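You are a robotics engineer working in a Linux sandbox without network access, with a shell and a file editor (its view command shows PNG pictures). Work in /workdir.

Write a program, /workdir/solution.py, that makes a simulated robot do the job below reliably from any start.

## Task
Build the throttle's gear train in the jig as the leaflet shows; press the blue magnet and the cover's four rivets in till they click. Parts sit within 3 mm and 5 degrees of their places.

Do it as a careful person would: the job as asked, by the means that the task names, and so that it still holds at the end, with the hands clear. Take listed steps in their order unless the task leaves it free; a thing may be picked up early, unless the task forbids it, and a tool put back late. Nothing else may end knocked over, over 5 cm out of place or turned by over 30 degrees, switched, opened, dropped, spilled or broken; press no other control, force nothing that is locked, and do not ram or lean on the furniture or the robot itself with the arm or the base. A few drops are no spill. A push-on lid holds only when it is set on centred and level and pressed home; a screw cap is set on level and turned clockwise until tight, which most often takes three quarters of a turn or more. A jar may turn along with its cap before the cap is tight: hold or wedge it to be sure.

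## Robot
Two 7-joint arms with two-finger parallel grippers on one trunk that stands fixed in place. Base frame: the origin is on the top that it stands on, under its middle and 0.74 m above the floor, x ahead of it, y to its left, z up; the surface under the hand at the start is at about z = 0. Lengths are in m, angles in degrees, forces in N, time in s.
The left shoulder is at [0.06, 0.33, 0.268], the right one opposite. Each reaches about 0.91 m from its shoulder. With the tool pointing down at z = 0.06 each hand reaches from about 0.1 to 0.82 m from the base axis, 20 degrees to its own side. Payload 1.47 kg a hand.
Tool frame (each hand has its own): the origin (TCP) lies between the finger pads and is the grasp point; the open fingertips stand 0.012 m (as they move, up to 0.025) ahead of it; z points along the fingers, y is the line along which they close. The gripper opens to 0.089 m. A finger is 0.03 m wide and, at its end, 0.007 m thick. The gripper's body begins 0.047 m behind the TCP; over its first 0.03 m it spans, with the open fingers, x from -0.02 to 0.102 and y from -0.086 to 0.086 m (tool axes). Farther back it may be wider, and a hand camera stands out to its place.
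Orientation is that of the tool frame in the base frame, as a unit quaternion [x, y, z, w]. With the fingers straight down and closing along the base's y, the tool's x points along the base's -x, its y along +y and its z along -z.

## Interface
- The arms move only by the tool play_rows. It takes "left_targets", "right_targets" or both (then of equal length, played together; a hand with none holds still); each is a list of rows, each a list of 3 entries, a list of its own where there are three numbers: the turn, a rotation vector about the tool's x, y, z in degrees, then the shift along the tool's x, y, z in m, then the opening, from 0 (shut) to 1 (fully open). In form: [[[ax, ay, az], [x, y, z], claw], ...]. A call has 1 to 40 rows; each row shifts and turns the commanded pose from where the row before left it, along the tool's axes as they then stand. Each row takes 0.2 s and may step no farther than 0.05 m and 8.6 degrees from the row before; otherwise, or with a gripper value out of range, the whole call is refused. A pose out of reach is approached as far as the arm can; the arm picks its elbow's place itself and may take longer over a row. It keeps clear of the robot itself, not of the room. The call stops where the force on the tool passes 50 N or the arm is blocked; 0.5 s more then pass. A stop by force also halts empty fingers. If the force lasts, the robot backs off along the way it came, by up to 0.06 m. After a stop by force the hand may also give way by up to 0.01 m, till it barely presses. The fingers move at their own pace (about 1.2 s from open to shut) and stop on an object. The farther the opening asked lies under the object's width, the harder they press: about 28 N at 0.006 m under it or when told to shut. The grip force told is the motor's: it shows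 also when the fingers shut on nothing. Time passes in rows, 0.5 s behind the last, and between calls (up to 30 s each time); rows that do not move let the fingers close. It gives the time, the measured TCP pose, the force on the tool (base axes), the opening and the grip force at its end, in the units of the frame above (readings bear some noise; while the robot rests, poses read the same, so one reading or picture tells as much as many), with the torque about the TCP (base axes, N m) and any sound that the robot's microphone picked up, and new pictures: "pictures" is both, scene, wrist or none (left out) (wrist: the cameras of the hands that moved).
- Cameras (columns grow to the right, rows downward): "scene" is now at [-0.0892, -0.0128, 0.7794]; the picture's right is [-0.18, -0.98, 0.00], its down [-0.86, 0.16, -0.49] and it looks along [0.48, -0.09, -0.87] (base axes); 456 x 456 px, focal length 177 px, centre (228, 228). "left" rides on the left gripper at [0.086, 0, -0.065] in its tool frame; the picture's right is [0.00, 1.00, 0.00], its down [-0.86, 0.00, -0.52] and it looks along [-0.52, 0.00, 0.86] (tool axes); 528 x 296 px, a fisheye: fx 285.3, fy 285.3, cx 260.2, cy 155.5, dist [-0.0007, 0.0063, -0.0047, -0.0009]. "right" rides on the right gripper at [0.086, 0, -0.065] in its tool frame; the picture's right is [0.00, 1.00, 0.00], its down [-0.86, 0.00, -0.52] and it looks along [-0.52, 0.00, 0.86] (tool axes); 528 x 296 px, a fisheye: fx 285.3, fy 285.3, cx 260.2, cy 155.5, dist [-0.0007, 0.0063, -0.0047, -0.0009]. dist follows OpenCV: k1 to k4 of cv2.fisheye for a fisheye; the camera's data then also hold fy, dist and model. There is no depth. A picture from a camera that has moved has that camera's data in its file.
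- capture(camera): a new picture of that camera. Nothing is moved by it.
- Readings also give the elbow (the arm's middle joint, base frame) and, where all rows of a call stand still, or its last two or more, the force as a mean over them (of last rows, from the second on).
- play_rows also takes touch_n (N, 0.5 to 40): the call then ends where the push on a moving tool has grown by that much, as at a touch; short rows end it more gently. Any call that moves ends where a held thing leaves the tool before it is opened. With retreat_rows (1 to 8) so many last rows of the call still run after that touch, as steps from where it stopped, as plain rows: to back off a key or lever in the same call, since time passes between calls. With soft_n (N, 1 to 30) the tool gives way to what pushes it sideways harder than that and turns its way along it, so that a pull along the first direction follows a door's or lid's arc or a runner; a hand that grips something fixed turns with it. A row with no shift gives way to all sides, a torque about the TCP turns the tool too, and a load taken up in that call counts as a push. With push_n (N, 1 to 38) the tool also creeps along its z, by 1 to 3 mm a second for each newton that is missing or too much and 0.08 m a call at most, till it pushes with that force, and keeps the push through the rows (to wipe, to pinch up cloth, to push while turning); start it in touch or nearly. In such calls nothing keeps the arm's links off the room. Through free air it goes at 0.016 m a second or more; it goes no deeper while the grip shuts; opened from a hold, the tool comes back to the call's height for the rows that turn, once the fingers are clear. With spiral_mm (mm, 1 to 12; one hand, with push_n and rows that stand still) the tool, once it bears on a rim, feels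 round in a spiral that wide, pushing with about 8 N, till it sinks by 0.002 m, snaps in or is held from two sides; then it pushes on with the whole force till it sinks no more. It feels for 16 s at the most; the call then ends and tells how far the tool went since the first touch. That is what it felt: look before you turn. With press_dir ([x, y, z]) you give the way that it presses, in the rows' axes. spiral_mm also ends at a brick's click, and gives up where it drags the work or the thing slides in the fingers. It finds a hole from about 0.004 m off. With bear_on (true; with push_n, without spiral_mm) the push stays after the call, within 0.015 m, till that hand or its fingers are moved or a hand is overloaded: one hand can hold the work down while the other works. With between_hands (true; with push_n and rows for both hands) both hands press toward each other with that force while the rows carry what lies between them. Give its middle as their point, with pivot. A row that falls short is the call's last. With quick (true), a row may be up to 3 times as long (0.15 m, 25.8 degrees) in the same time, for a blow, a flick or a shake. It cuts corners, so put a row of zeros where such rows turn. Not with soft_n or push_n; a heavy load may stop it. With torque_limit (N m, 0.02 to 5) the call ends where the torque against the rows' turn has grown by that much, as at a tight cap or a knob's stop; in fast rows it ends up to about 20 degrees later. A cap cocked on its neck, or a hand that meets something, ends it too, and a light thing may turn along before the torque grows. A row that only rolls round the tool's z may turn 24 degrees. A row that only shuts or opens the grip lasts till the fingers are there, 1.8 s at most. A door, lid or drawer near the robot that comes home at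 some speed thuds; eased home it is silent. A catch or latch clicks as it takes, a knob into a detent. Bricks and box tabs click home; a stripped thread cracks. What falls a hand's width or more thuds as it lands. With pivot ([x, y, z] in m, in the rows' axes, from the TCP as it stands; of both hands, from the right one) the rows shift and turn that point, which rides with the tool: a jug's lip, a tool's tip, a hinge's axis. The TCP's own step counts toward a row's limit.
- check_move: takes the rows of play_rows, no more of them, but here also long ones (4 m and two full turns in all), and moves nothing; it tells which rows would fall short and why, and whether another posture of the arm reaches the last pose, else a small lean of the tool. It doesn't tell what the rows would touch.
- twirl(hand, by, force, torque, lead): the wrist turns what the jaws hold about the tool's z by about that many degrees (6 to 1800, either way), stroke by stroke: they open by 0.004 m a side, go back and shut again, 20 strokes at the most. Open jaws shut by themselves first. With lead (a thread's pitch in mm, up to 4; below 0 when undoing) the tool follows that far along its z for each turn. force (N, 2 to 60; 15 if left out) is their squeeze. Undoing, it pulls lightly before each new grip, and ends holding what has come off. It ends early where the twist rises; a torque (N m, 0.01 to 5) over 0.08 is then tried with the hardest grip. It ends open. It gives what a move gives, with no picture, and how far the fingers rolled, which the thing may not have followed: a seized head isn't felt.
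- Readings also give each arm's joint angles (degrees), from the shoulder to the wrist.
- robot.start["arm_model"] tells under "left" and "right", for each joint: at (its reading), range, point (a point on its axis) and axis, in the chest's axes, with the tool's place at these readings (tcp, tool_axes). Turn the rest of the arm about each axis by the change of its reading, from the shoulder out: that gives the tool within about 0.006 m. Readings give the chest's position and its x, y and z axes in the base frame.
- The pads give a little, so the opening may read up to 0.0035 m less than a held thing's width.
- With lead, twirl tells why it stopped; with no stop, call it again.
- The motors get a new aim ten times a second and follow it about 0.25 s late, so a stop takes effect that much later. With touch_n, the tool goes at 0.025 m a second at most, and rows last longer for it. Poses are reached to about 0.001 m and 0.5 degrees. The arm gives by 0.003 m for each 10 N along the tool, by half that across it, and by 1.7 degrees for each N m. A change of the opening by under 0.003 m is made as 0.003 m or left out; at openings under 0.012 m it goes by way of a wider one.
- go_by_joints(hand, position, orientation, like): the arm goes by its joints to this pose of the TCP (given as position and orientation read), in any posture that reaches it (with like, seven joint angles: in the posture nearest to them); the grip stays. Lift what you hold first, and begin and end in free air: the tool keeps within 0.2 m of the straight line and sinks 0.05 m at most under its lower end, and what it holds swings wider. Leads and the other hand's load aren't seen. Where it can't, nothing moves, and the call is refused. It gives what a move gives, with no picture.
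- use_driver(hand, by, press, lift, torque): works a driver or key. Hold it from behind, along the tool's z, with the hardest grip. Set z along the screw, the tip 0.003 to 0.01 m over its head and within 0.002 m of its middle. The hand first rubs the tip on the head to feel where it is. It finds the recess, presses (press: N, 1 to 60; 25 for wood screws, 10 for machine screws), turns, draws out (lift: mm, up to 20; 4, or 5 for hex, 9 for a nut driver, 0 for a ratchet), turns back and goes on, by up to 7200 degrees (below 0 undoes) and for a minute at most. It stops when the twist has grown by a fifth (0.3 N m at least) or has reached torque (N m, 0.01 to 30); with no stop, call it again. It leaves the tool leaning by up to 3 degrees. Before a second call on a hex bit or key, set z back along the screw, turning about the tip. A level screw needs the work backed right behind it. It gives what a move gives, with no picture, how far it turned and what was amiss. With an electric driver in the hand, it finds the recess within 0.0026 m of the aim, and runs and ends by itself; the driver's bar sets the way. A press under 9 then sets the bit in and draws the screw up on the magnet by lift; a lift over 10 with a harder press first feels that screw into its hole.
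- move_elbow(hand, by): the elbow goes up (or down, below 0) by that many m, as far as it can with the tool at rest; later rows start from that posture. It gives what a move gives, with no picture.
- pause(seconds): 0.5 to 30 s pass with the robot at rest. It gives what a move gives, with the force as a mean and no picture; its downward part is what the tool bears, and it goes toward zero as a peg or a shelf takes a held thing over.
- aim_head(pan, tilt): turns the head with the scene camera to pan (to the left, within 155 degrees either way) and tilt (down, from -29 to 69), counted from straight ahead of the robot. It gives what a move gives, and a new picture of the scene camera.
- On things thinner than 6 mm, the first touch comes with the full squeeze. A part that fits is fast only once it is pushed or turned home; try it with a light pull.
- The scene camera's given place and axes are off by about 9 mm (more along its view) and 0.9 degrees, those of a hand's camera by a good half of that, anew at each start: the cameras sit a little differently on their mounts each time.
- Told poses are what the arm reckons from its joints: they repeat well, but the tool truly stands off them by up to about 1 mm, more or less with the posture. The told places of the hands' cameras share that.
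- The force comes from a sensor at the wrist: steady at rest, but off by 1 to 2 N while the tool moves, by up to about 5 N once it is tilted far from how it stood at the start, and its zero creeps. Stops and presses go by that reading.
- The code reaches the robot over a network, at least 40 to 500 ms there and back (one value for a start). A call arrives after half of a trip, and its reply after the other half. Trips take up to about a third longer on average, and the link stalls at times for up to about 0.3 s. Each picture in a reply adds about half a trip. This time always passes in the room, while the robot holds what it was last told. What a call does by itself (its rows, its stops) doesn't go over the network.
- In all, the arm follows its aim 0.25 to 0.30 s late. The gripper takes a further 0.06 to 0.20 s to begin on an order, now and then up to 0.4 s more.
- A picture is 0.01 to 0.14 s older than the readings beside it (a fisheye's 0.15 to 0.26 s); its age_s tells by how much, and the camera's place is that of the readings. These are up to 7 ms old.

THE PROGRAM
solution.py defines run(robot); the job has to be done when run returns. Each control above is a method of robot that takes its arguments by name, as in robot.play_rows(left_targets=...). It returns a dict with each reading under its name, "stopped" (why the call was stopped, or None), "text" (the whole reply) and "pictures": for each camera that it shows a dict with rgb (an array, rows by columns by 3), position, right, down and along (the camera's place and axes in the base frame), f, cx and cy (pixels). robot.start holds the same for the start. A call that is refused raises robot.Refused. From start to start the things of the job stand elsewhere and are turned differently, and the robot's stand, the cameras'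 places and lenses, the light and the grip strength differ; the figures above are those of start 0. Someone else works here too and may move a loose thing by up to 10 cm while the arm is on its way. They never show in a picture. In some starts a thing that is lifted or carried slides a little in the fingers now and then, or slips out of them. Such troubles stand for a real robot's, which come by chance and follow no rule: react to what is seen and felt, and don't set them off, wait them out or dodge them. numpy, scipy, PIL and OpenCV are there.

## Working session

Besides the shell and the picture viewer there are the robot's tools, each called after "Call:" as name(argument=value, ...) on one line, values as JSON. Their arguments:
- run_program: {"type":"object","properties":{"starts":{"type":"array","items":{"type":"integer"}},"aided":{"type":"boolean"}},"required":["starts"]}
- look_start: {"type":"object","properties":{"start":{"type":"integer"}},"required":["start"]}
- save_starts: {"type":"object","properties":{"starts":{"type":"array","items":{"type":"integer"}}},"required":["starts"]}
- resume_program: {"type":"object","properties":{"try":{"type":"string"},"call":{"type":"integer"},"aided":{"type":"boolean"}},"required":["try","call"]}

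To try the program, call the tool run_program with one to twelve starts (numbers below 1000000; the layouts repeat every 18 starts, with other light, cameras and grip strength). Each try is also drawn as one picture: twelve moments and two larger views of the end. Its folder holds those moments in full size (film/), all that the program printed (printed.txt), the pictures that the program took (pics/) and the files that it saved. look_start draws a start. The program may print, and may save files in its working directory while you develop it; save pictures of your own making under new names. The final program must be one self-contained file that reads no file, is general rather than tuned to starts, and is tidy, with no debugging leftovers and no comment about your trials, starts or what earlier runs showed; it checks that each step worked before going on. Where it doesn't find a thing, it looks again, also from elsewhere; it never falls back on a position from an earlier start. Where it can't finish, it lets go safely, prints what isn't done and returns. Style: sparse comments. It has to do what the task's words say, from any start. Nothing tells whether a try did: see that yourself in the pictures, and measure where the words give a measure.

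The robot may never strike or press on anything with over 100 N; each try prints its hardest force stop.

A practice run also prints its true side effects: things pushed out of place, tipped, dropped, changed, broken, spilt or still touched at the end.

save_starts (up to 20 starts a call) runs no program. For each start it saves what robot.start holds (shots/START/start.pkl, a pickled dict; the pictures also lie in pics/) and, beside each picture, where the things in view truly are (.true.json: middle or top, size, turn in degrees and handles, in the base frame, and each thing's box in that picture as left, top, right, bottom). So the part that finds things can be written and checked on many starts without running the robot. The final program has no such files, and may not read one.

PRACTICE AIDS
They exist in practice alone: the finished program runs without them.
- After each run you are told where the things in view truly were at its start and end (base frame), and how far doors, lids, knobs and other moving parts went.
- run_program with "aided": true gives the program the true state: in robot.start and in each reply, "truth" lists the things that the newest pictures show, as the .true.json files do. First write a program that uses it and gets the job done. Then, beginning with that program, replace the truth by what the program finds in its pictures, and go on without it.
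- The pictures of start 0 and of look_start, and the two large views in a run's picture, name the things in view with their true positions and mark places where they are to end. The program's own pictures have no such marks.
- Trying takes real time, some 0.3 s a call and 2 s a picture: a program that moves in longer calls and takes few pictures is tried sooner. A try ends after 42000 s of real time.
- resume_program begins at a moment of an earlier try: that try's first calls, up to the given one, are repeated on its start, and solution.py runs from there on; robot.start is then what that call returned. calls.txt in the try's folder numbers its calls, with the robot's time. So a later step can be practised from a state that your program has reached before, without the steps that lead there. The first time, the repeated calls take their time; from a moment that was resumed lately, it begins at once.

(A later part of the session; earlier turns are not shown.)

```bash
cd /workdir && cat src/a_core.py src/b_cell.py
```

```text
"""Assembles the throttle's gear train: motor, axle, spring, gear, magnet, idler, cover, rivets."""
import cv2
import numpy as np
from scipy import ndimage as ndi
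from scipy.optimize import least_squares
from scipy.sparse.csgraph import dijkstra
from scipy.spatial import cKDTree
from scipy.spatial.transform import Rotation as Rot

MM = 1e-3
UP = np.array([0.0, 0.0, 1.0])
HANDS = ('left', 'right')


class Trouble(Exception):
    """A step did not work and may be tried again."""


# ---------------------------------------------------------------- geometry

def mm(*v):
    return np.array(v, float) * MM


def unit(v):
    v = np.asarray(v, float)
    return v / (np.linalg.norm(v, axis=-1, keepdims=True) + 1e-12)


def norm(v):
    return float(np.linalg.norm(v))


def turn(axis, degrees):
    return Rot.from_rotvec(unit(axis) * np.radians(degrees)).as_matrix()


def angle(a, b):
    return float(np.degrees(np.arccos(np.clip(unit(a) @ unit(b), -1, 1))))


def heading(v):
    return float(np.degrees(np.arctan2(v[1], v[0])))


def swing(a, b):
    """The shortest rotation that takes direction a to direction b."""
    axis = np.cross(a, b)
    if norm(axis) < 1e-9:
        axis = np.cross(a, [0.6, 0.8, 0.0])
    return turn(axis, angle(a, b))


class Pose:
    def __init__(self, p=(0, 0, 0), R=np.eye(3)):
        self.p, self.R = np.array(p, float), np.array(R, float)

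    def __matmul__(self, other):
        if isinstance(other, Pose):
            return Pose(self.p + self.R @ other.p, self.R @ other.R)
        return np.asarray(other, float) @ self.R.T + self.p

    def inv(self):
        return Pose(-self.R.T @ self.p, self.R.T)

    def moved(self, shift):
        return Pose(self.p + shift, self.R)

    def turned(self, R, about):
        return Pose(about + R @ (self.p - about), R @ self.R)

    def angle_to(self, other):
        return float(np.degrees(Rot.from_matrix(self.R.T @ other.R).magnitude()))

    @property
    def axis(self):
        return self.R[:, 2]


def flat(x, y, yaw=0.0, z=0.0):
    return Pose([x, y, z], turn(UP, yaw))


def tool_axes(yaw, pitch=0.0, roll=0.0):
    """Fingers down at zero; with pitch they point away from the camera's side."""
    return turn(UP, yaw) @ turn([0, 1, 0], -pitch) @ turn([1, 0, 0], roll) @ np.diag([-1.0, 1.0, -1.0])


def ring(centre, radius, n=24):
    a = np.arange(n) * 2 * np.pi / n
    out = np.stack([np.cos(a), np.sin(a), 0 * a], -1)
    return np.asarray(centre) + radius * out, out


def prism(x, y, z0, z1, hx=0.0, hy=0.0, r=0.0, yaw=0.0):
    """An upright box of half sides hx, hy, grown sideways by r; all in mm."""
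    return Pose(mm(x, y, (z0 + z1) / 2), turn(UP, yaw)), mm(hx, hy, (z1 - z0) / 2, r)


def placed(pose, prisms):
    return [(pose @ frame, size) for frame, size in prisms]


def distance(prisms, points, radii=0.0, reach=0.05):
    """Signed distance of each ball to the nearest prism, exact up to reach."""
    shape = points.shape[:-1]
    pts = points.reshape(-1, 3)
    rad = np.broadcast_to(radii, shape).reshape(-1)
    best = np.full(len(pts), reach)
    for frame, size in prisms:
        off = pts - frame.p
        near = np.flatnonzero(np.einsum('ij,ij->i', off, off) < (norm(size[:3]) + size[3] + rad + reach) ** 2)
        if len(near):
            q = np.abs(off[near] @ frame.R) - size[:3]
            side = np.hypot(*np.maximum(q[:, :2], 0).T) + np.minimum(q[:, :2].max(1), 0) - size[3]
            d = np.hypot(np.maximum(side, 0), np.maximum(q[:, 2], 0)) + np.minimum(np.maximum(side, q[:, 2]), 0)
            best[near] = np.minimum(best[near], d - rad[near])
    return best.reshape(shape)


def hidden(prisms, eye, points, gap=1.5 * MM):
    """Tells for each point whether a prism stands between it and the eye."""
    out = np.zeros(len(points), bool)
    length = np.linalg.norm(eye - points, axis=1)
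    for frame, size in prisms:
        o = (points - frame.p) @ frame.R
        d = unit(eye - points) @ frame.R
        d[np.abs(d) < 1e-9] = 1e-9
        half = size[:3] + [size[3], size[3], 0]
        a, b = (-half - o) / d, (half - o) / d
        t0 = np.maximum(np.minimum(a, b).max(1), gap)
        t1 = np.minimum(np.maximum(a, b).min(1), length)
        hit = np.flatnonzero((t0 < t1) & ~out)
        if len(hit) and size[3] > 0:
            t = t0[hit, None] + (t1 - t0)[hit, None] * np.linspace(0, 1, 15)
            q = np.abs(o[hit, None, :2] + t[..., None] * d[hit, None, :2]) - size[:2]
            hit = hit[(np.linalg.norm(np.maximum(q, 0), axis=-1) < size[3]).any(1)]
        out[hit] = True
    return out


# ---------------------------------------------------------------- cameras

class View:
    """A picture; the error of the camera's mount is shared with the arm and refined there."""

    def __init__(self, picture, mount, tool=None, width=None):
        self.rgb = picture['rgb']
        self.focal = np.array([picture['f'], picture.get('fy', picture['f'])])
        self.centre = np.array([picture['cx'], picture['cy']])
        self.dist = picture.get('dist')
        axes = np.array([picture['right'], picture['down'], picture['along']]).T
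        self.told = Pose(picture['position'], Rot.from_matrix(axes).as_matrix())
        self.mount, self.tool, self.width = mount, tool, width
        self.shades = None
        self.size = np.array(self.rgb.shape[1::-1])
        self.grey = self.rgb.mean(2, dtype=np.float32)
        self.light = np.log(self.grey + 10)

    def pose(self, error=None):
        e = self.mount if error is None else error
        return self.told @ Pose(e[:3], Rot.from_rotvec(e[3:]).as_matrix())

    @property
    def eye(self):
        return self.told @ self.mount[:3]

    def _stretch(self, t):
        if self.dist is None:
            return np.tan(t) / t
        k, t2 = self.dist, t * t
        return 1 + t2 * (k[0] + t2 * (k[1] + t2 * (k[2] + t2 * k[3])))

    def project(self, points, error=None):
        q = self.pose(error).inv() @ points
        r = np.hypot(q[..., 0], q[..., 1]) + 1e-12
        t = np.arctan2(r, q[..., 2])
        return q[..., :2] * (t * self._stretch(np.minimum(t, 1.3)) / r)[..., None] * self.focal + self.centre

    def rays(self, uv):
        xy = (np.asarray(uv, float) - self.centre) / self.focal
        td = np.linalg.norm(xy, axis=-1, keepdims=True) + 1e-12
        t = td
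        for _ in range(4):
            t = td / self._stretch(t)
        return np.concatenate([np.sin(t) * xy / td, np.cos(t)], -1) @ self.pose().R.T

    def on_level(self, uv, z):
        d = self.rays(uv)
        return self.eye + d * (z - self.eye[2]) / np.minimum(d[..., 2:], -1e-3)

    def inside(self, uv, border=3):
        return ((uv > border) & (uv < self.size - 1 - border)).all(-1)

    def sample(self, image, points):
        uv = self.project(points).astype(np.float32)
        return cv2.remap(image, uv[..., 0], uv[..., 1], cv2.INTER_LINEAR)

    def edges(self, image, uv, normal, reach):
        """Where the image rises most steeply along each normal, and how steeply."""
        s = np.arange(-reach - 0.75, reach + 0.76, 0.25)
        q = (uv[:, None] + s[:, None] * normal[:, None])
        v = ndi.map_coordinates(ndi.spline_filter(image, output=np.float32), [q[..., 1], q[..., 0]],
                                prefilter=False, mode='nearest')
        g = v[:, 4:] - v[:, :-4]
        i, k = g[:, 1:-1].argmax(1) + 1, np.arange(len(uv))
        a, b, c = g[k, i - 1], g[k, i], g[k, i + 1]
        off = s[i + 2] + 0.25 * np.clip(0.5 * (a - c) / np.minimum(a - 2 * b + c, -1e-9), -1, 1)
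        return uv + off[:, None] * normal, b * ((b >= a) & (b >= c) & self.inside(uv))

    def normals(self, points, along, outward):
        uv = self.project(points)
        t = self.project(points + 1e-4 * along) - uv
        n = unit(np.stack([t[:, 1], -t[:, 0]], -1))
        return uv, n * np.sign(((self.project(points + 1e-4 * outward) - uv) * n).sum(1))[:, None]


def plane_grid(pose, half_x, half_y, step):
    x, y = np.meshgrid(np.arange(-half_x, half_x + step / 2, step),
                       np.arange(-half_y, half_y + step / 2, step), indexing='ij')
    return pose @ np.stack([x, y, 0 * x], -1)


# ---------------------------------------------------------------- the arm

FULL_OPEN = 0.0888
CAMERA = Pose([0.086, 0, -0.065], [[0, -0.857, -0.516], [1, 0, 0], [0, -0.516, 0.857]])


def tip_reach(width):
    """How far the fingertips stand ahead of the TCP at this opening."""
    return MM * float(np.interp(width / MM, [0, 8, 18, 27, 40, 53, 71, 89],
                                [24.4, 25.0, 25.2, 25.0, 24.2, 22.6, 18.5, 12.3]))


def finger_prisms(width):
    w, tip = width / MM / 2, tip_reach(width) / MM
    return [prism(0, s * (w + t / 2), tip - back, tip - front, 15, t / 2)
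            for s in (-1, 1) for t, front, back in ((6.5, 0, 10), (12.5, 10, 37), (18, 37, 60))]


def hand_balls(width):
    """Balls (x, y, z, radius) that stand for the gripper, in the tool frame."""
    w, tip = width / MM / 2, tip_reach(width) / MM
    knee = np.array([np.interp(2 * w, [0, 35, 89], v) for v in ([48, 62, 80], [-44, -49, -67])])
    balls = []
    for s in (-1, 1):
        for x in np.linspace(-13.5, 13.5, 9):
            balls += [(x, s * (w + y), tip - z, 1.5) for y in (1.5, 5) for z in (1.5, 5, 8.5)]
        for x in np.linspace(-12, 12, 5):
            balls += [(x, s * (w + y), tip - z, 3) for y in (3, 9.5) for z in (13, 19, 25, 31, 37)]
        root = np.array([w + 9, tip - 42])
        for f in np.linspace(0, 1, 6):
            y, z = root + f * (knee - root)
            balls += [(0, s * y, z, 8)] + [(x, s * ((w + 6) * (1 - f) + 18 * f), root[1] - f * 25, 7) for x in (-8, 8)]
        balls += [(0, s * (knee[0] + 50) / 2, (knee[1] - 85) / 2, 8)]
    for z, hx in ((-55, 13), (-68, 16), (-85, 20), (-105, 24), (-125, 27), (-145, 29)):
        balls += [(x, y, z, 9) for x in (-hx, 0, hx) for y in np.linspace(-45, 45, 7)]
    balls += [(x, y, z, 10) for x, z in ((84, -72), (97, -66), (103, -80), (90, -86)) for y in (-5, 5)]
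    balls += [(x, 0, -120 + 0.66 * (x - 37), 9) for x in (45, 60, 75)]
    balls += [(x, y, -51, 4.5) for x in (-17, 17) for y in np.linspace(-48, 48, 13)]
    balls += [(x, y, z, 5) for x in (-51, -43, -35) for y in (-12.5, -4, 4, 12.5) for z in (-84, -94, -104, -115)]
    balls += [(0, 0, z, 44) for z in (-175, -205, -235, -262)] + [(0, y, -165, 14) for y in (-50, 50)]
    return np.array(balls) * MM


class Chain:
    """Kinematics of one arm, for many postures at once."""

    def __init__(self, start, hand):
        model = start['arm_model'][hand]
        chest = Pose(start['chest position'], np.array(start['chest axes']).T)
        self.rest, self.limits = np.array(model['at']), np.array(model['range'])
        self.points, self.axes = chest @ model['point'], unit(np.array(model['axis']) @ chest.R.T)
        self.tool = chest @ Pose(model['tcp'], Rot.from_matrix(np.array(model['tool_axes']).T).as_matrix())
        self.cross = np.cross(np.eye(3), self.axes[:, None])
        self.shoulder = self.points[0]

    def forward(self, q):
        a = np.radians(np.atleast_2d(q) - self.rest)[..., None, None]
        steps = np.eye(3) + np.sin(a) * self.cross + (1 - np.cos(a)) * (self.cross @ self.cross)
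        R, t = np.broadcast_to(np.eye(3), (len(a), 3, 3)), np.zeros((len(a), 3))
        points, axes = [], []
        for i in range(7):
            points.append(R @ self.points[i] + t)
            axes.append(R @ self.axes[i])
            R = R @ steps[:, i]
            t = points[-1] - R @ self.points[i]
        return R @ self.tool.p + t, R @ self.tool.R, np.stack(points, 1), np.stack(axes, 1)

    def pose(self, q):
        p, R, _, _ = self.forward(q)
        return Pose(p[0], R[0])

    def solve(self, poses, seeds, rounds=30):
        """Joint angles for the poses, the third joint held near its seed, and their strain."""
        goal_p, goal_R = np.array([x.p for x in poses]), np.array([x.R for x in poses])
        q = np.array(seeds, float)
        third = q[:, 2].copy()
        for k in range(rounds):
            p, R, points, axes = self.forward(q)
            error = np.hstack([goal_p - p, 0.3 * Rot.from_matrix(goal_R @ R.transpose(0, 2, 1)).as_rotvec()])
            J = np.concatenate([np.cross(axes, p[:, None] - points), 0.3 * axes], 2)
            inverse = J @ np.linalg.inv(J.transpose(0, 2, 1) @ J + 1e-4 * np.eye(6))
            pull = np.zeros_like(q)
            if k < rounds - 6:
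                pull[:, 2] = 0.6 * (third - q[:, 2])
            step = pull + (inverse @ (np.degrees(error) - (pull[:, None] @ J)[:, 0])[..., None])[..., 0]
            q += step * np.minimum(1, 30 / (np.abs(step).max(1, keepdims=True) + 1e-9))
        q[:, 0::2] = (q[:, 0::2] + 180) % 360 - 180
        return q, np.where(np.linalg.norm(error, axis=1) < 3e-4, self.strain(q), np.inf)

    def strain(self, q):
        """Low for an easy posture with the elbow up, infinite at a joint's limit."""
        room = np.minimum(q - self.limits[:, 0], self.limits[:, 1] - q)
        tight = (np.maximum(0, 1 - room / [50, 30, 50, 15, 40, 30, 55]) ** 2).sum(1)
        cost = 3 * tight + (q[:, 2] / 70) ** 2 + (q[:, 4] / 130) ** 2 + np.maximum(0, 1 - q[:, 3] / 50) ** 2 * 6
        cost += 5 * np.maximum(0, 1 - np.abs(q[:, 5]) / 25) ** 2 + 0.6 * (q[:, 5] < 0)
        return np.where((room > [8, 6, 8, 3, 8, 6, 8]).all(1), cost, np.inf)

    def postures(self, poses):
        """For each pose a few postures and their strains."""
        options = [(0, 0, 50), (45, 0, 50), (-45, 0, 50), (0, 100, 60), (0, -100, 60), (0, 0, -40)]
        seeds = []
        for pose in poses:
            wrist = pose.p - 0.25 * pose.axis - self.shoulder
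            first = heading(wrist) * np.sign(self.axes[0, 2])
            seeds += [[first, 0, third, 130, fifth, sixth, 0] for third, fifth, sixth in options]
        seeds = np.array(seeds, float)
        goals = [pose for pose in poses for _ in options]
        _, R, _, axes = self.forward(seeds)
        want = np.array([g.R[:, 1] for g in goals])
        seeds[:, 6] = np.degrees(np.arctan2((np.cross(R[:, :, 1], want) * axes[:, 6]).sum(1),
                                            (R[:, :, 1] * want).sum(1)))
        q, cost = self.solve(goals, seeds)
        return q.reshape(len(poses), -1, 7), cost.reshape(len(poses), -1)

    def link_balls(self, q):
        """Centres of balls along upper arm, forearm and wrist, and their radii."""
        p, R, points, axes = self.forward(q)
        shoulder, elbow, wrist = points[:, 1], points[:, 3], points[:, 5]
        flange = p - 0.25 * R[:, :, 2]
        bend = wrist + axes[:, 4] * (((elbow - wrist) * axes[:, 4]).sum(1, keepdims=True) * 0.65)
        runs = [(shoulder, elbow, 5, 0.075), (elbow, bend, 3, 0.07), (bend, wrist, 5, 0.052), (wrist, flange, 3, 0.05)]
        centres = [a + f * (b - a) for a, b, n, _ in runs for f in np.linspace(0, 1, n + 1)[1:]]
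        centres += [wrist + s * 0.035 * axes[:, 5] for s in (-1, 1)]
        return np.stack(centres, 1), np.array([r for _, _, n, r in runs for _ in range(n)] + [0.05, 0.05])
< truncated lines 348-397 >
... start.p) / n @ start.R @ Rot.from_rotvec(rotation * i / n).as_matrix())
                for i in range(n)]
        reply = self.play(rows, **options)
        self.aim = self.pose if reply['stopped'] else goal
        return reply

    def settle(self, goal, within=0.6 * MM, tries=3):
        """Moves in free air till the measured pose is the goal."""
        if norm(goal.p - self.aim.p) > 2 * MM or goal.angle_to(self.aim) > 1:
            if self.line(goal)['stopped']:
                raise Trouble('the hand met something')
        for _ in range(tries):
            miss, askew = goal.p - self.pose.p, self.pose.angle_to(goal) > 0.6
            if norm(miss * [1, 1, 0.5]) < within and not askew:
                break
            R = goal.R @ self.pose.R.T @ self.aim.R if askew else self.aim.R
            if self.line(Pose(self.aim.p + miss * (1 if norm(miss) > 1.2 * MM else 0.7), R))['stopped']:
                raise Trouble('the hand met something')
        if norm(goal.p - self.pose.p) > 2.5 * MM:
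            raise Trouble('a pose is out of reach')
        if norm(self.aim.p - self.pose.p) > 1.5 * MM or self.aim.angle_to(self.pose) > 1:
            self.aim = self.pose

    def swing_to(self, q, halvings=2):
        goal = self.chain.pose(q)
        try:
            reply = self.call('go_by_joints', hand=self.hand, position=goal.p.tolist(),
                              orientation=Rot.from_matrix(goal.R).as_quat().tolist(), like=[float(v) for v in q])
        except self.robot.Refused as refusal:
            if not halvings:
                raise Trouble(f'a move was refused: {refusal}')
            self.swing_to((self.joints + q) / 2, halvings - 1)
            return self.swing_to(q, halvings - 1)
        self.aim = self.pose if reply['stopped'] else goal
        if reply['stopped'] or norm(self.pose.p - goal.p) > 5 * MM:
            self.aim = self.pose
            raise Trouble('the arm did not get there')

    def grip(self, width):
        self.opening = width
        return self.play([self.row()])

    def look(self):
        picture = self.call('capture', camera=self.hand)['pictures'][self.hand]
        return View(picture, self.mount, self.pose, self.width)
# ---------------------------------------------------------------- the things of the job

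# The jig's frame lies on the bench under the throttle shaft; its y runs to the motor's pocket.
FLOOR, POST_TOP, BOSS_TOP, SHAFT_TOP = 77, 99, 85, 114
AXLE_Y, MOTOR_Y = 36, 62
POSTS = [(-52.15, 0), (-43.15, MOTOR_Y), (43.15, MOTOR_Y), (52.15, 0)]
JIG_HOLES = [(x, y, POST_TOP, 3.28) for x, y in POSTS] + [(0, AXLE_Y, BOSS_TOP, 3.2), (0, MOTOR_Y, FLOOR, 15.3)]


def egg(z0, z1, big, small):
    """The housing's outline: round at both ends and tapered between them."""
    slope = np.degrees(np.arcsin((big - small) / MOTOR_Y))
    half = MOTOR_Y / 2 * np.cos(np.radians(slope))
    return ([prism(0, 0, z0, z1, r=big), prism(0, MOTOR_Y, z0, z1, r=small)]
            + [prism(s * (big - small) / 2, MOTOR_Y / 2, z0, z1, 0, half, small, s * slope) for s in (-1, 1)])


def wall(z0, z1, big, small):
    """A thin wall along that outline."""
    corners = ([(big * np.cos(a), big * np.sin(a)) for a in np.radians(np.linspace(172, 368, 7))]
               + [(small * np.cos(a), MOTOR_Y + small * np.sin(a)) for a in np.radians(np.linspace(8, 172, 5))])
    pairs = zip(np.array(corners), np.roll(corners, -1, 0))
    return [prism(*(a + b) / 2, z0, z1, norm(b - a) / 2, 0, 1.4, heading(b - a)) for a, b in pairs]


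JIG = (egg(68, FLOOR, 37, 28) + wall(FLOOR, 83, 31.5, 22.5)
       + [prism(x, y, 70, POST_TOP, r=6.5) for x, y in POSTS]
       + [prism(0, y, 70, FLOOR, abs(x), 0, 8.5) for x, y in POSTS[:2]]
       + [prism(0, 0, FLOOR, SHAFT_TOP, r=4.3), prism(0, 0, FLOOR, 87, r=11.3),
          prism(0, AXLE_Y, FLOOR, BOSS_TOP, r=5.5), prism(0, MOTOR_Y, 12, 70, r=20),
          prism(0, 0, 12, 70, 52, 26), prism(54, 0, 12, 58, 7, 46), prism(0, 28, 0, 11, 65, 85)]
       + [prism(x, y, 11, 18, r=6) for x in (-55, 55) for y in (-47, 103)])
MAST = [prism(0, 0, 0, 60, r=52), prism(10, 0, 40, 106, 63, 27), prism(-30, 0, 0, 800, 45, 5, 18)]
SIGN_FRAME = [prism(585, 0, 270, 1200, 200, 1200)]
UNSEEN = [prism(420, 0, 0, 268, 180, 700), prism(100, 0, 0, 118, 300, 500)]


class Cell:
    """Both arms and what is known to stand around them."""

    def __init__(self, robot):
        self.readings = dict(robot.start)
        self.arms = {hand: Arm(robot, hand, self.readings) for hand in HANDS}
        self.jig = None
        self.fixtures = {}
        self.unseen = []
        self.parts = []
        self.views = []

    def other(self, arm):
        return self.arms['left' if arm.hand == 'right' else 'right']

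    @property
    def clicks(self):
        return sum(arm.clicks for arm in self.arms.values())

    def part(self, name):
        """A part of that kind that is still to be fitted, if possible one whose place is known."""
        return min((part for part in self.parts if part.name == name and not part.fitted), key=lambda part: part.missing)

    def solids(self, without=()):
        out = MAST + [p for prisms in self.fixtures.values() for p in prisms]
        for part in self.parts:
            if part.pose is not None and part not in without:
                out = out + part.prisms()
        return out

    def supports(self):
        return self.solids([part for part in self.parts if not part.fitted])

    def obstacles(self, without=()):
        return self.solids(without) + self.unseen

    def bases(self):
        return [prism(*arm.chain.shoulder[:2] / MM, 0, 200, r=64) for arm in self.arms.values()]

    def hand_room(self, poses, width, without=()):
        """The gripper's least distance from the things around it, for each pose."""
        balls = hand_balls(width)
        points = np.array([pose @ balls[:, :3] for pose in poses])
        room = distance(self.obstacles(without) + self.bases(), points, balls[:, 3], 0.02)
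        return np.minimum(room, points[..., 2] - balls[:, 3]).min(1)

    def arm_room(self, arm, q, other_q=None):
        """The least distance of the arm's links from the things and of all of it from the robot."""
        links, radii = arm.chain.link_balls(q)
        room = np.minimum(distance(self.obstacles(), links, radii), links[..., 2] - radii).min(1)
        p, R, _, _ = arm.chain.forward(q)
        coarse = mm((0, 0, 0, 35), (0, 35, -60, 45), (0, -35, -60, 45), (0, 0, -120, 58), (90, 0, -78, 28),
                    (0, 0, -190, 45))
        hand = p[:, None] + coarse[:, :3] @ R.transpose(0, 2, 1)
        mine, my_radii = np.concatenate([links, hand], 1), np.r_[radii, coarse[:, 3]]

        def gap(a, ra, b, rb):
            return (np.linalg.norm(a[:, :, None] - b[:, None], axis=-1) - ra[:, None] - rb).min((1, 2))

        other = self.other(arm)
        other_q = other.joints if other_q is None else other_q
        theirs = np.vstack([other.chain.link_balls(other_q)[0][0], other.chain.pose(other_q) @ coarse[:, :3],
                            other.chain.shoulder])
        room = np.minimum(room, gap(mine, my_radii, theirs[None], np.r_[my_radii, 0.095]) - 0.05)
        own = np.concatenate([np.broadcast_to(arm.chain.shoulder, (len(p), 1, 3)), links[:, :5]], 1)
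        room = np.minimum(room, gap(mine[:, 12:], my_radii[12:], own, np.r_[0.095, radii[:5]]) + 0.01)
        room = np.minimum(room, gap(hand, coarse[:, 3], links[:, 6:11], radii[6:11]) + 0.01)
        return np.minimum(room, distance(self.bases(), links[:, 8:], radii[8:]).min(1) + 0.01)

    def tool_room(self, arm, poses):
        """The least distance of the gripper and what it holds from the things around, for each pose."""
        room = self.hand_room(poses, arm.width)
        if arm.held:
            outline = arm.held.grasp @ arm.held.outline()
            points = np.array([pose @ outline for pose in poses])
            room = np.minimum(room, np.minimum(distance(self.solids(), points), points[..., 2]).min(1))
        return room

    def swing_room(self, arm, q0, q1):
        q = np.linspace(q0, q1, int(np.abs(q1 - q0).max() / 3) + 3)
        poses = [Pose(p, R) for p, R in zip(*arm.chain.forward(q)[:2])]
        return np.minimum(self.tool_room(arm, poses), self.arm_room(arm, q) + 0.01)

    def ladder(self, arm, q):
        """The posture and others with the hand ever higher over the same spot."""
        rungs, pose = [q], arm.chain.pose(q)
        for rise in (0.025, 0.055, 0.09, 0.14, 0.22):
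            high, cost = arm.chain.solve([pose.moved(UP * rise)], rungs[-1:], 16)
            if np.isfinite(cost[0]) and np.abs(high[0] - rungs[-1]).max() < 40:
                rungs.append(high[0])
        return rungs

    def home(self, arm, near, outward=0.0, ahead=0.3):
        """A posture with the hand high in front of the shoulder."""
        side = np.sign(arm.chain.shoulder[1])
        spot = arm.chain.shoulder + turn(UP, side * outward) @ [ahead, 0, 0.08]
        q, cost = arm.chain.postures([Pose(spot, tool_axes(yaw)) for yaw in range(0, 360, 30)])
        q, cost = q[:, 0], cost[:, 0]
        return q[np.argmin(cost + np.abs(q[:, 6] - near[6]) / 90)]

    def route(self, arm, goal):
        """The postures to pass on the shortest free way to the goal, or None."""
        def free(a, b):
            room = self.swing_room(arm, a, b)
            return room.min() > min(0.015, 0.8 * room[0] - 0.5 * MM, 0.8 * room[-1] - 0.5 * MM, room[0], room[-1]) - 1e-4

        start = arm.joints
        if free(start, goal):
            return [goal]
        nodes = self.ladder(arm, start) + self.ladder(arm, goal)[::-1]
        homes = [self.home(arm, near, *where) for near in (start, goal) for where in ((0, 0.3), (-35, 0.3), (0, 0.2))]
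        nodes = np.array(nodes[:1] + homes + arm.trail + nodes[1:])
        rooms = [self.swing_room(arm, q, q)[0] for q in nodes]
        cost = 40 + np.abs(nodes[:, None] - nodes).max(2)
        bad = [k for k, room in enumerate(rooms[1:-1], 1) if room < min(0.004, rooms[0], rooms[-1])]
        cost[bad], cost[:, bad], cost[0, -1], good = np.inf, np.inf, np.inf, set()
        while True:
            before = dijkstra(cost, indices=0, return_predecessors=True)[1]
            if before[-1] < 0:
                return None
            path = [len(nodes) - 1]
            while path[0]:
                path.insert(0, before[path[0]])
            for a, b in zip(path, path[1:]):
                if (a, b) not in good and not free(nodes[a], nodes[b]):
                    cost[a, b] = np.inf
                    break
                good.add((a, b))
            else:
                return list(nodes[path[1:]])

    def travel(self, arm, goal):
        """Brings the arm to a posture; the other arm makes way."""
        self.park(self.other(arm))
        self.follow(arm, goal)

    def follow(self, arm, goal):
        stops = self.route(arm, goal)
        if stops is None:
            raise Trouble('no free way for the arm')
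        arm.trail = arm.trail[-4:] + [arm.joints] + stops
        while stops:
            q = np.linspace(arm.joints, stops[0], 9)
            p = arm.chain.forward(q)[0]
            bow = np.linalg.norm(p - np.linspace(p[0], p[-1], 9), axis=1).max()
            if bow > 0.12 or p[:, 2].min() < min(p[0, 2], p[-1, 2]) - 0.03:
                stops.insert(0, q[4])
            elif np.abs(q[-1] - q[0]).max() > 0.3:
                arm.swing_to(stops.pop(0))
            else:
                stops.pop(0)

    def parking(self, arm):
        """A posture as far out to the arm's own side as the sign's frame allows."""
        if arm.parking is None:
            for outward in (-30, -15, 0, 15, 30, 45, 60):
                q = self.home(arm, np.zeros(7), outward, 0.27)
                links, radii = arm.chain.link_balls(q)
                if arm.parking is not None and distance(self.fixtures['sign'], links, radii).min() < 0.025:
                    break
                arm.parking = q
        return arm.parking

    def park(self, arm):
        goal = self.parking(arm)
        if np.abs(arm.joints - goal).max() > 5:
            self.follow(arm, goal)

    def ranked(self, arm, poses, extra):
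        """Safe postures for the poses, best first, as (cost, index of the pose, joint angles)."""
        q, cost = arm.chain.postures(poses)
        index, option = np.nonzero(np.isfinite(cost))
        if not len(index):
            return []
        q = q[index, option]
        room = self.arm_room(arm, q, self.parking(self.other(arm)))
        cost = (cost[index, option] + np.asarray(extra)[index] + np.maximum(0, 0.03 - room) * 60
                + np.abs(q - arm.joints).max(1) / 400 + (np.maximum(0, q[:, 0] - 35) / 35) ** 2)
        return [(cost[k], index[k], q[k]) for k in np.argsort(cost) if room[k] > 0.005]

    def sight(self, view_or_pose, points, width, without=()):
        """Tells for each point whether the fingers and the known things leave it in sight."""
        if isinstance(view_or_pose, View):
            tool, eye = view_or_pose.tool, view_or_pose.eye
        else:
            tool, eye = view_or_pose, view_or_pose @ CAMERA.p
        fingers = [(frame, size + mm(2, 2, 2, 0)) for frame, size in finger_prisms(width)]
        return ~hidden(self.solids(without) + placed(tool, fingers), eye, points)

    def look(self, arm):
        self.views = self.views[-15:] + [arm.look()]
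        return self.views[-1]

    def look_at(self, target, distance_to, slants=(0,), arms=None, avoid=(), without=()):
        """Takes a picture centred on the target, from another side than the given eyes."""
        plans = []
        for arm in arms or self.arms.values():
            poses, extra = [], []
            for k, slant in enumerate(slants):
                for yaw in range(0, 360, 30):
                    R = tool_axes(yaw, slant - 31)
                    eye = target - R @ CAMERA.axis * distance_to
                    poses.append(Pose(eye - R @ CAMERA.p, R))
                    extra.append(0.3 * k + sum(max(0, 1 - angle(eye - target, e - target) / 45) * 6 for e in avoid))
            room = self.hand_room(poses, arm.width)
            around = ring(target, 0.008, 6)[0]
            keep = [k for k, pose in enumerate(poses) if room[k] > 0.012]
            parked = np.abs(arm.joints - self.parking(arm)).max() < 5
            extra = [extra[k] + 1.0 * parked + 8 * (~self.sight(poses[k], around, arm.width, without)).mean()
                     for k in keep]
            if keep:
                plans += [(cost, arm, q) for cost, _, q in self.ranked(arm, [poses[k] for k in keep], extra)[:3]]
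        for _, arm, q in sorted(plans, key=lambda plan: plan[0]):
            try:
                self.travel(arm, q)
                return self.look(arm)
            except Trouble as trouble:
                print('looking:', trouble)
        raise Trouble('no place to look from')
```

```bash
cd /workdir && sed -n 345,400p src/a_core.py; cat src/c_jig.py
```

```text
        centres = [a + f * (b - a) for a, b, n, _ in runs for f in np.linspace(0, 1, n + 1)[1:]]
        centres += [wrist + s * 0.035 * axes[:, 5] for s in (-1, 1)]
        return np.stack(centres, 1), np.array([r for _, _, n, r in runs for _ in range(n)] + [0.05, 0.05])


class Arm:
    def __init__(self, robot, hand, readings):
        self.robot, self.hand, self.readings = robot, hand, readings
        self.chain = Chain(robot.start, hand)
        self.mount = np.zeros(6)
        self.aim = self.pose
        self.opening = self.width
        self.held = self.parking = self.jig = None
        self.clicks, self.trail = 0, []

    def read(self, name):
        return np.array(self.readings[f'{self.hand}_{name}'], float)

    @property
    def pose(self):
        return Pose(self.read('position'), Rot.from_quat(self.read('orientation')).as_matrix())

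    @property
    def joints(self):
        return self.read('joint angles')

    @property
    def width(self):
        return float(self.read('gripper_width'))

    @property
    def force(self):
        return self.read('contact_force')

    def call(self, control, **arguments):
        reply = getattr(self.robot, control)(**arguments)
        self.readings.update(reply)
        self.clicks += any('snap' in line or 'click' in line for line in reply['text'].split('\n') if 'heard' in line)
        return reply

    def play(self, rows, **options):
        return self.call('play_rows', **{f'{self.hand}_targets': rows}, **options)

    def row(self, rotation=(0, 0, 0), shift=(0, 0, 0)):
        return [[float(v) for v in rotation], [float(v) for v in shift], min(1.0, self.opening / FULL_OPEN)]

    def line(self, goal, step=0.03, **options):
        """Moves the tool straight to the goal."""
        start = self.aim
        rotation = Rot.from_matrix(start.R.T @ goal.R).as_rotvec()
        n = int(np.clip(np.ceil(max(norm(goal.p - start.p) / step, np.degrees(norm(rotation)) / 7)), 1, 40))
        rows = [self.row(np.degrees(rotation) / n,
                         (goal.p - start.p) / n @ start.R @ Rot.from_rotvec(rotation * i / n).as_matrix())
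                for i in range(n)]
        reply = self.play(rows, **options)
        self.aim = self.pose if reply['stopped'] else goal
# ---------------------------------------------------------------- finding the jig

def patch(prisms, z, step, without=(), grow=0.0):
    """Points at height z (mm) over the prisms' footprint."""
    def under(solids):
        level = [(Pose(frame.p * [1, 1, 0], frame.R), size) for frame, size in solids]
        return distance(level, points, reach=0.1)

    points = plane_grid(Pose(), 0.16, 0.16, step * MM).reshape(-1, 3)
    keep = under(prisms) < grow * MM
    if without:
        keep &= under(without) > 0
    return points[keep] + UP * z * MM


def match(terms, around, half, step, yaws, rises=(0.0,)):
    """Slides and turns a pattern over the bench; a term is ([(view, image)], level points, weight)."""
    reach = int(max(np.linalg.norm(points[:, :2], axis=1).max() for _, points, _ in terms) / step) + 2
    n = np.ceil(np.broadcast_to(half, 2) / step).astype(int)
    best = (-np.inf, None)
    for rise in rises:
        levels = [plane_grid(around.moved(UP * (points[0, 2] + rise)), *(n + reach) * step, step) for _, points, _ in terms]
        maps = [sum(view.sample(image, level) for view, image in term[0]) for term, level in zip(terms, levels)]
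        for yaw in yaws:
            score = 0
            for image, (_, points, weight) in zip(maps, terms):
                cells = np.rint((points @ turn(UP, yaw).T)[:, :2] / step).astype(int) + reach
                kernel = np.zeros((2 * reach + 1,) * 2, np.float32)
                np.add.at(kernel, tuple(cells.T), weight / len(points))
                score = score + cv2.matchTemplate(image, kernel, cv2.TM_CCORR)
            at = np.array(np.unravel_index(score.argmax(), score.shape))
            if score.max() > best[0]:
                best = (float(score.max()), around @ flat(*(at - n) * step, yaw, rise))
    return best


def bench_maps(view, around):
    """How much each pixel looks like the blue mat, and how much lighter than the mat it is."""
    points = plane_grid(around, 0.25, 0.4, 0.01)
    seen = view.inside(view.project(points))
    r, _, b = view.rgb.astype(np.float32).transpose(2, 0, 1)
    blueness = (b - r) / (b + r + 10)
    blue, light = (view.sample(image, points)[seen] for image in (blueness, view.light))
    mat = blue >= np.percentile(blue, 50)
    return (np.clip(blueness / np.median(blue[mat]) * 2.5 - 0.7, 0, 1).astype(np.float32),
            np.clip((view.light - np.median(light[mat])) / 0.4, -1, 1).astype(np.float32))


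def find_jig(view, around, half, step, yaws):
    """The jig's rough pose: a light housing with a dark pocket over a dark plate on the mat."""
    blue, light = bench_maps(view, around)
    eye = around.inv() @ view.eye
    pocket = [prism(0, MOTOR_Y, 0, 1, r=13)]
    housing = patch(egg(0, 1, 34, 25), FLOOR + 3, step / MM, [prism(0, MOTOR_Y, 0, 1, r=17)])
    plate = patch([prism(0, 28, 0, 1, 62, 82)], 11.5, step / MM)
    mat = patch([prism(0, 28, 0, 1, 82, 102)], 0, step / MM, [prism(0, 28, 0, 1, 68, 88)])
    plate, mat = (points[~hidden(JIG, eye, points)] for points in (plate, mat))
    terms = [(blue, mat, 1), (blue, housing, -0.5), (blue, plate, -0.5), (light, housing, 0.6),
             (light, plate, -0.3), (light, patch(pocket, FLOOR, step / MM), -0.3)]
    return match([([(view, image)], points, weight) for image, points, weight in terms], around, half, step, yaws)


def find_holes(view, jig):
    """The jig's pose that lays the pattern of its small holes over the picture."""
    terms = []
    for z in (POST_TOP, BOSS_TOP):
        centres = [mm(x, y, z) for x, y, top, _ in JIG_HOLES if top == z]
        for radii, weight in (((0.7, 2), -1), ((4.2, 5.2), 1)):
            points = np.vstack([ring(c, r * MM, 12)[0] for c in centres for r in radii])
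            terms.append(([(view, view.light)], points, weight * len(centres) / 5))
    return match(terms, jig, 0.022, 0.7 * MM, np.arange(-3, 3.1, 1), np.arange(-15, 16, 5) * MM)


def hole_edges(view, jig, holes, reach, in_sight=None):
    """Rim points of the dark holes in the jig's frame, with their places and normals in the picture."""
    rings = [ring(mm(x, y, z), r * MM, 24 if r < 8 else 48) for x, y, z, r in holes]
    points, outward = (np.vstack(v) for v in zip(*rings))
    uv, normal = view.normals(jig @ points, np.cross(UP, outward) @ jig.R.T, outward @ jig.R.T)
    uv, strength = view.edges(view.grey, uv, normal, reach)
    keep = strength > 0.06 * ndi.map_coordinates(view.grey, (uv + 2 * normal).T[::-1], order=1) + 2
    if in_sight:
        keep &= in_sight(jig @ (points + UP * MM))
    return points[keep], uv[keep], normal[keep]


def calibrate(views, guesses, mount, jig):
    """Fits the camera's mount and the jig's pose to pictures of the jig's holes."""
    def unpack(x):
        return jig @ flat(x[0], x[1], np.degrees(x[2])), [x[3:9] + e for e in x[9:].reshape(-1, 6)]

    def residuals(x):
        pose, errors = unpack(x)
        out = [((view.project(pose @ points, e) - uv) * normal).sum(1) * 0.6
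               for view, e, (points, uv, normal) in zip(views, errors, seen)]
        return np.concatenate(out + [x[3:6] / 0.02, x[6:9] / 0.03, x[9:] / 0.0005])

    x = np.r_[np.zeros(3), mount, np.zeros(6 * len(views))]
    for reach in (2.5, 1.5):
        seen = [hole_edges(view, guess, JIG_HOLES, reach) for view, guess in zip(views, guesses)]
        fit = least_squares(residuals, x, loss='soft_l1', f_scale=0.3, x_scale=1e-3, max_nfev=40)
        x = fit.x
        pose, errors = unpack(x)
        mount[:] = x[3:9]
        guesses = [view.pose() @ view.pose(e).inv() @ pose for view, e in zip(views, errors)]
    return pose, guesses, float(np.median(np.abs(fit.fun))) / 0.6


def locate_station(cell):
    """Finds the jig with the head camera, which tells where the arms may go."""
    picture = cell.readings['pictures'].get('scene')
    for pan, tilt in ((0, 62), (-20, 58), (20, 58), (0, 50), (0, 68), (None, None)):
        if picture is not None:
            view = View(picture, np.zeros(6))
            _, rough = find_jig(view, flat(0.35, 0), (0.27, 0.45), 0.005, range(-80, 81, 6))
            score, jig = find_jig(view, rough, 0.03, 0.003, range(-12, 13, 2))
            if score > 1.45:
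                cell.jig, cell.unseen = jig, placed(jig, UNSEEN)
                cell.fixtures = {'jig': placed(jig, JIG), 'sign': placed(jig, SIGN_FRAME)}
                return
        if pan is None:
            raise Trouble('the jig was not found')
        for arm in cell.arms.values():
            aside = arm.chain.shoulder + [0.27, 0, 0.1]
            arm.line(Pose(aside, arm.pose.R))
        picture = cell.arms['left'].call('aim_head', pan=pan, tilt=tilt)['pictures']['scene']


def calibrate_hand(cell, arm):
    """Looks at the jig from above, with the wrist turned four ways, and from both sides."""
    view = cell.look_at(cell.jig @ mm(0, 31, 90), 0.26, arms=[arm])
    _, jig = find_jig(view, cell.jig, 0.05, 0.002, range(-10, 11, 2))
    score, guess = find_holes(view, jig)
    if score < 0.35:
        raise Trouble("the jig's holes were not found")
    views, guesses = [view], [guess]
    jig, guesses, _ = calibrate(views, guesses, arm.mount, jig)
    plans = cell.ranked(arm, [Pose(jig @ mm(0, 31, 170), tool_axes(yaw)) for yaw in range(0, 360, 45)], np.zeros(8))
    if not plans:
        raise Trouble('the jig is out of reach')
    stops = [np.r_[plans[0][2][:6], last] for last in np.array([135, 45, -45, -135]) * np.copysign(1, arm.joints[6])]
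    aside = [arm.chain.pose(stops[2]) @ Pose(mm(0, y, -20)) for y in (-120, 120)]
    q, strain = arm.chain.solve(aside, stops[2:3] * 2, 16)
    for q in stops + list(q[np.isfinite(strain)]):
        try:
            cell.travel(arm, q)
        except Trouble:
            continue
        view = cell.look(arm)
        score, guess = find_holes(view, jig)
        if score > 0.35:
            views.append(view)
            guesses.append(guess)
    jig, _, miss = calibrate(views, guesses, arm.mount, jig)
    if len(views) < 4 or miss > 0.6:
        raise Trouble('the hand camera could not be calibrated')
    cell.jig = arm.jig = jig
    cell.fixtures['jig'] = placed(jig, JIG)
```

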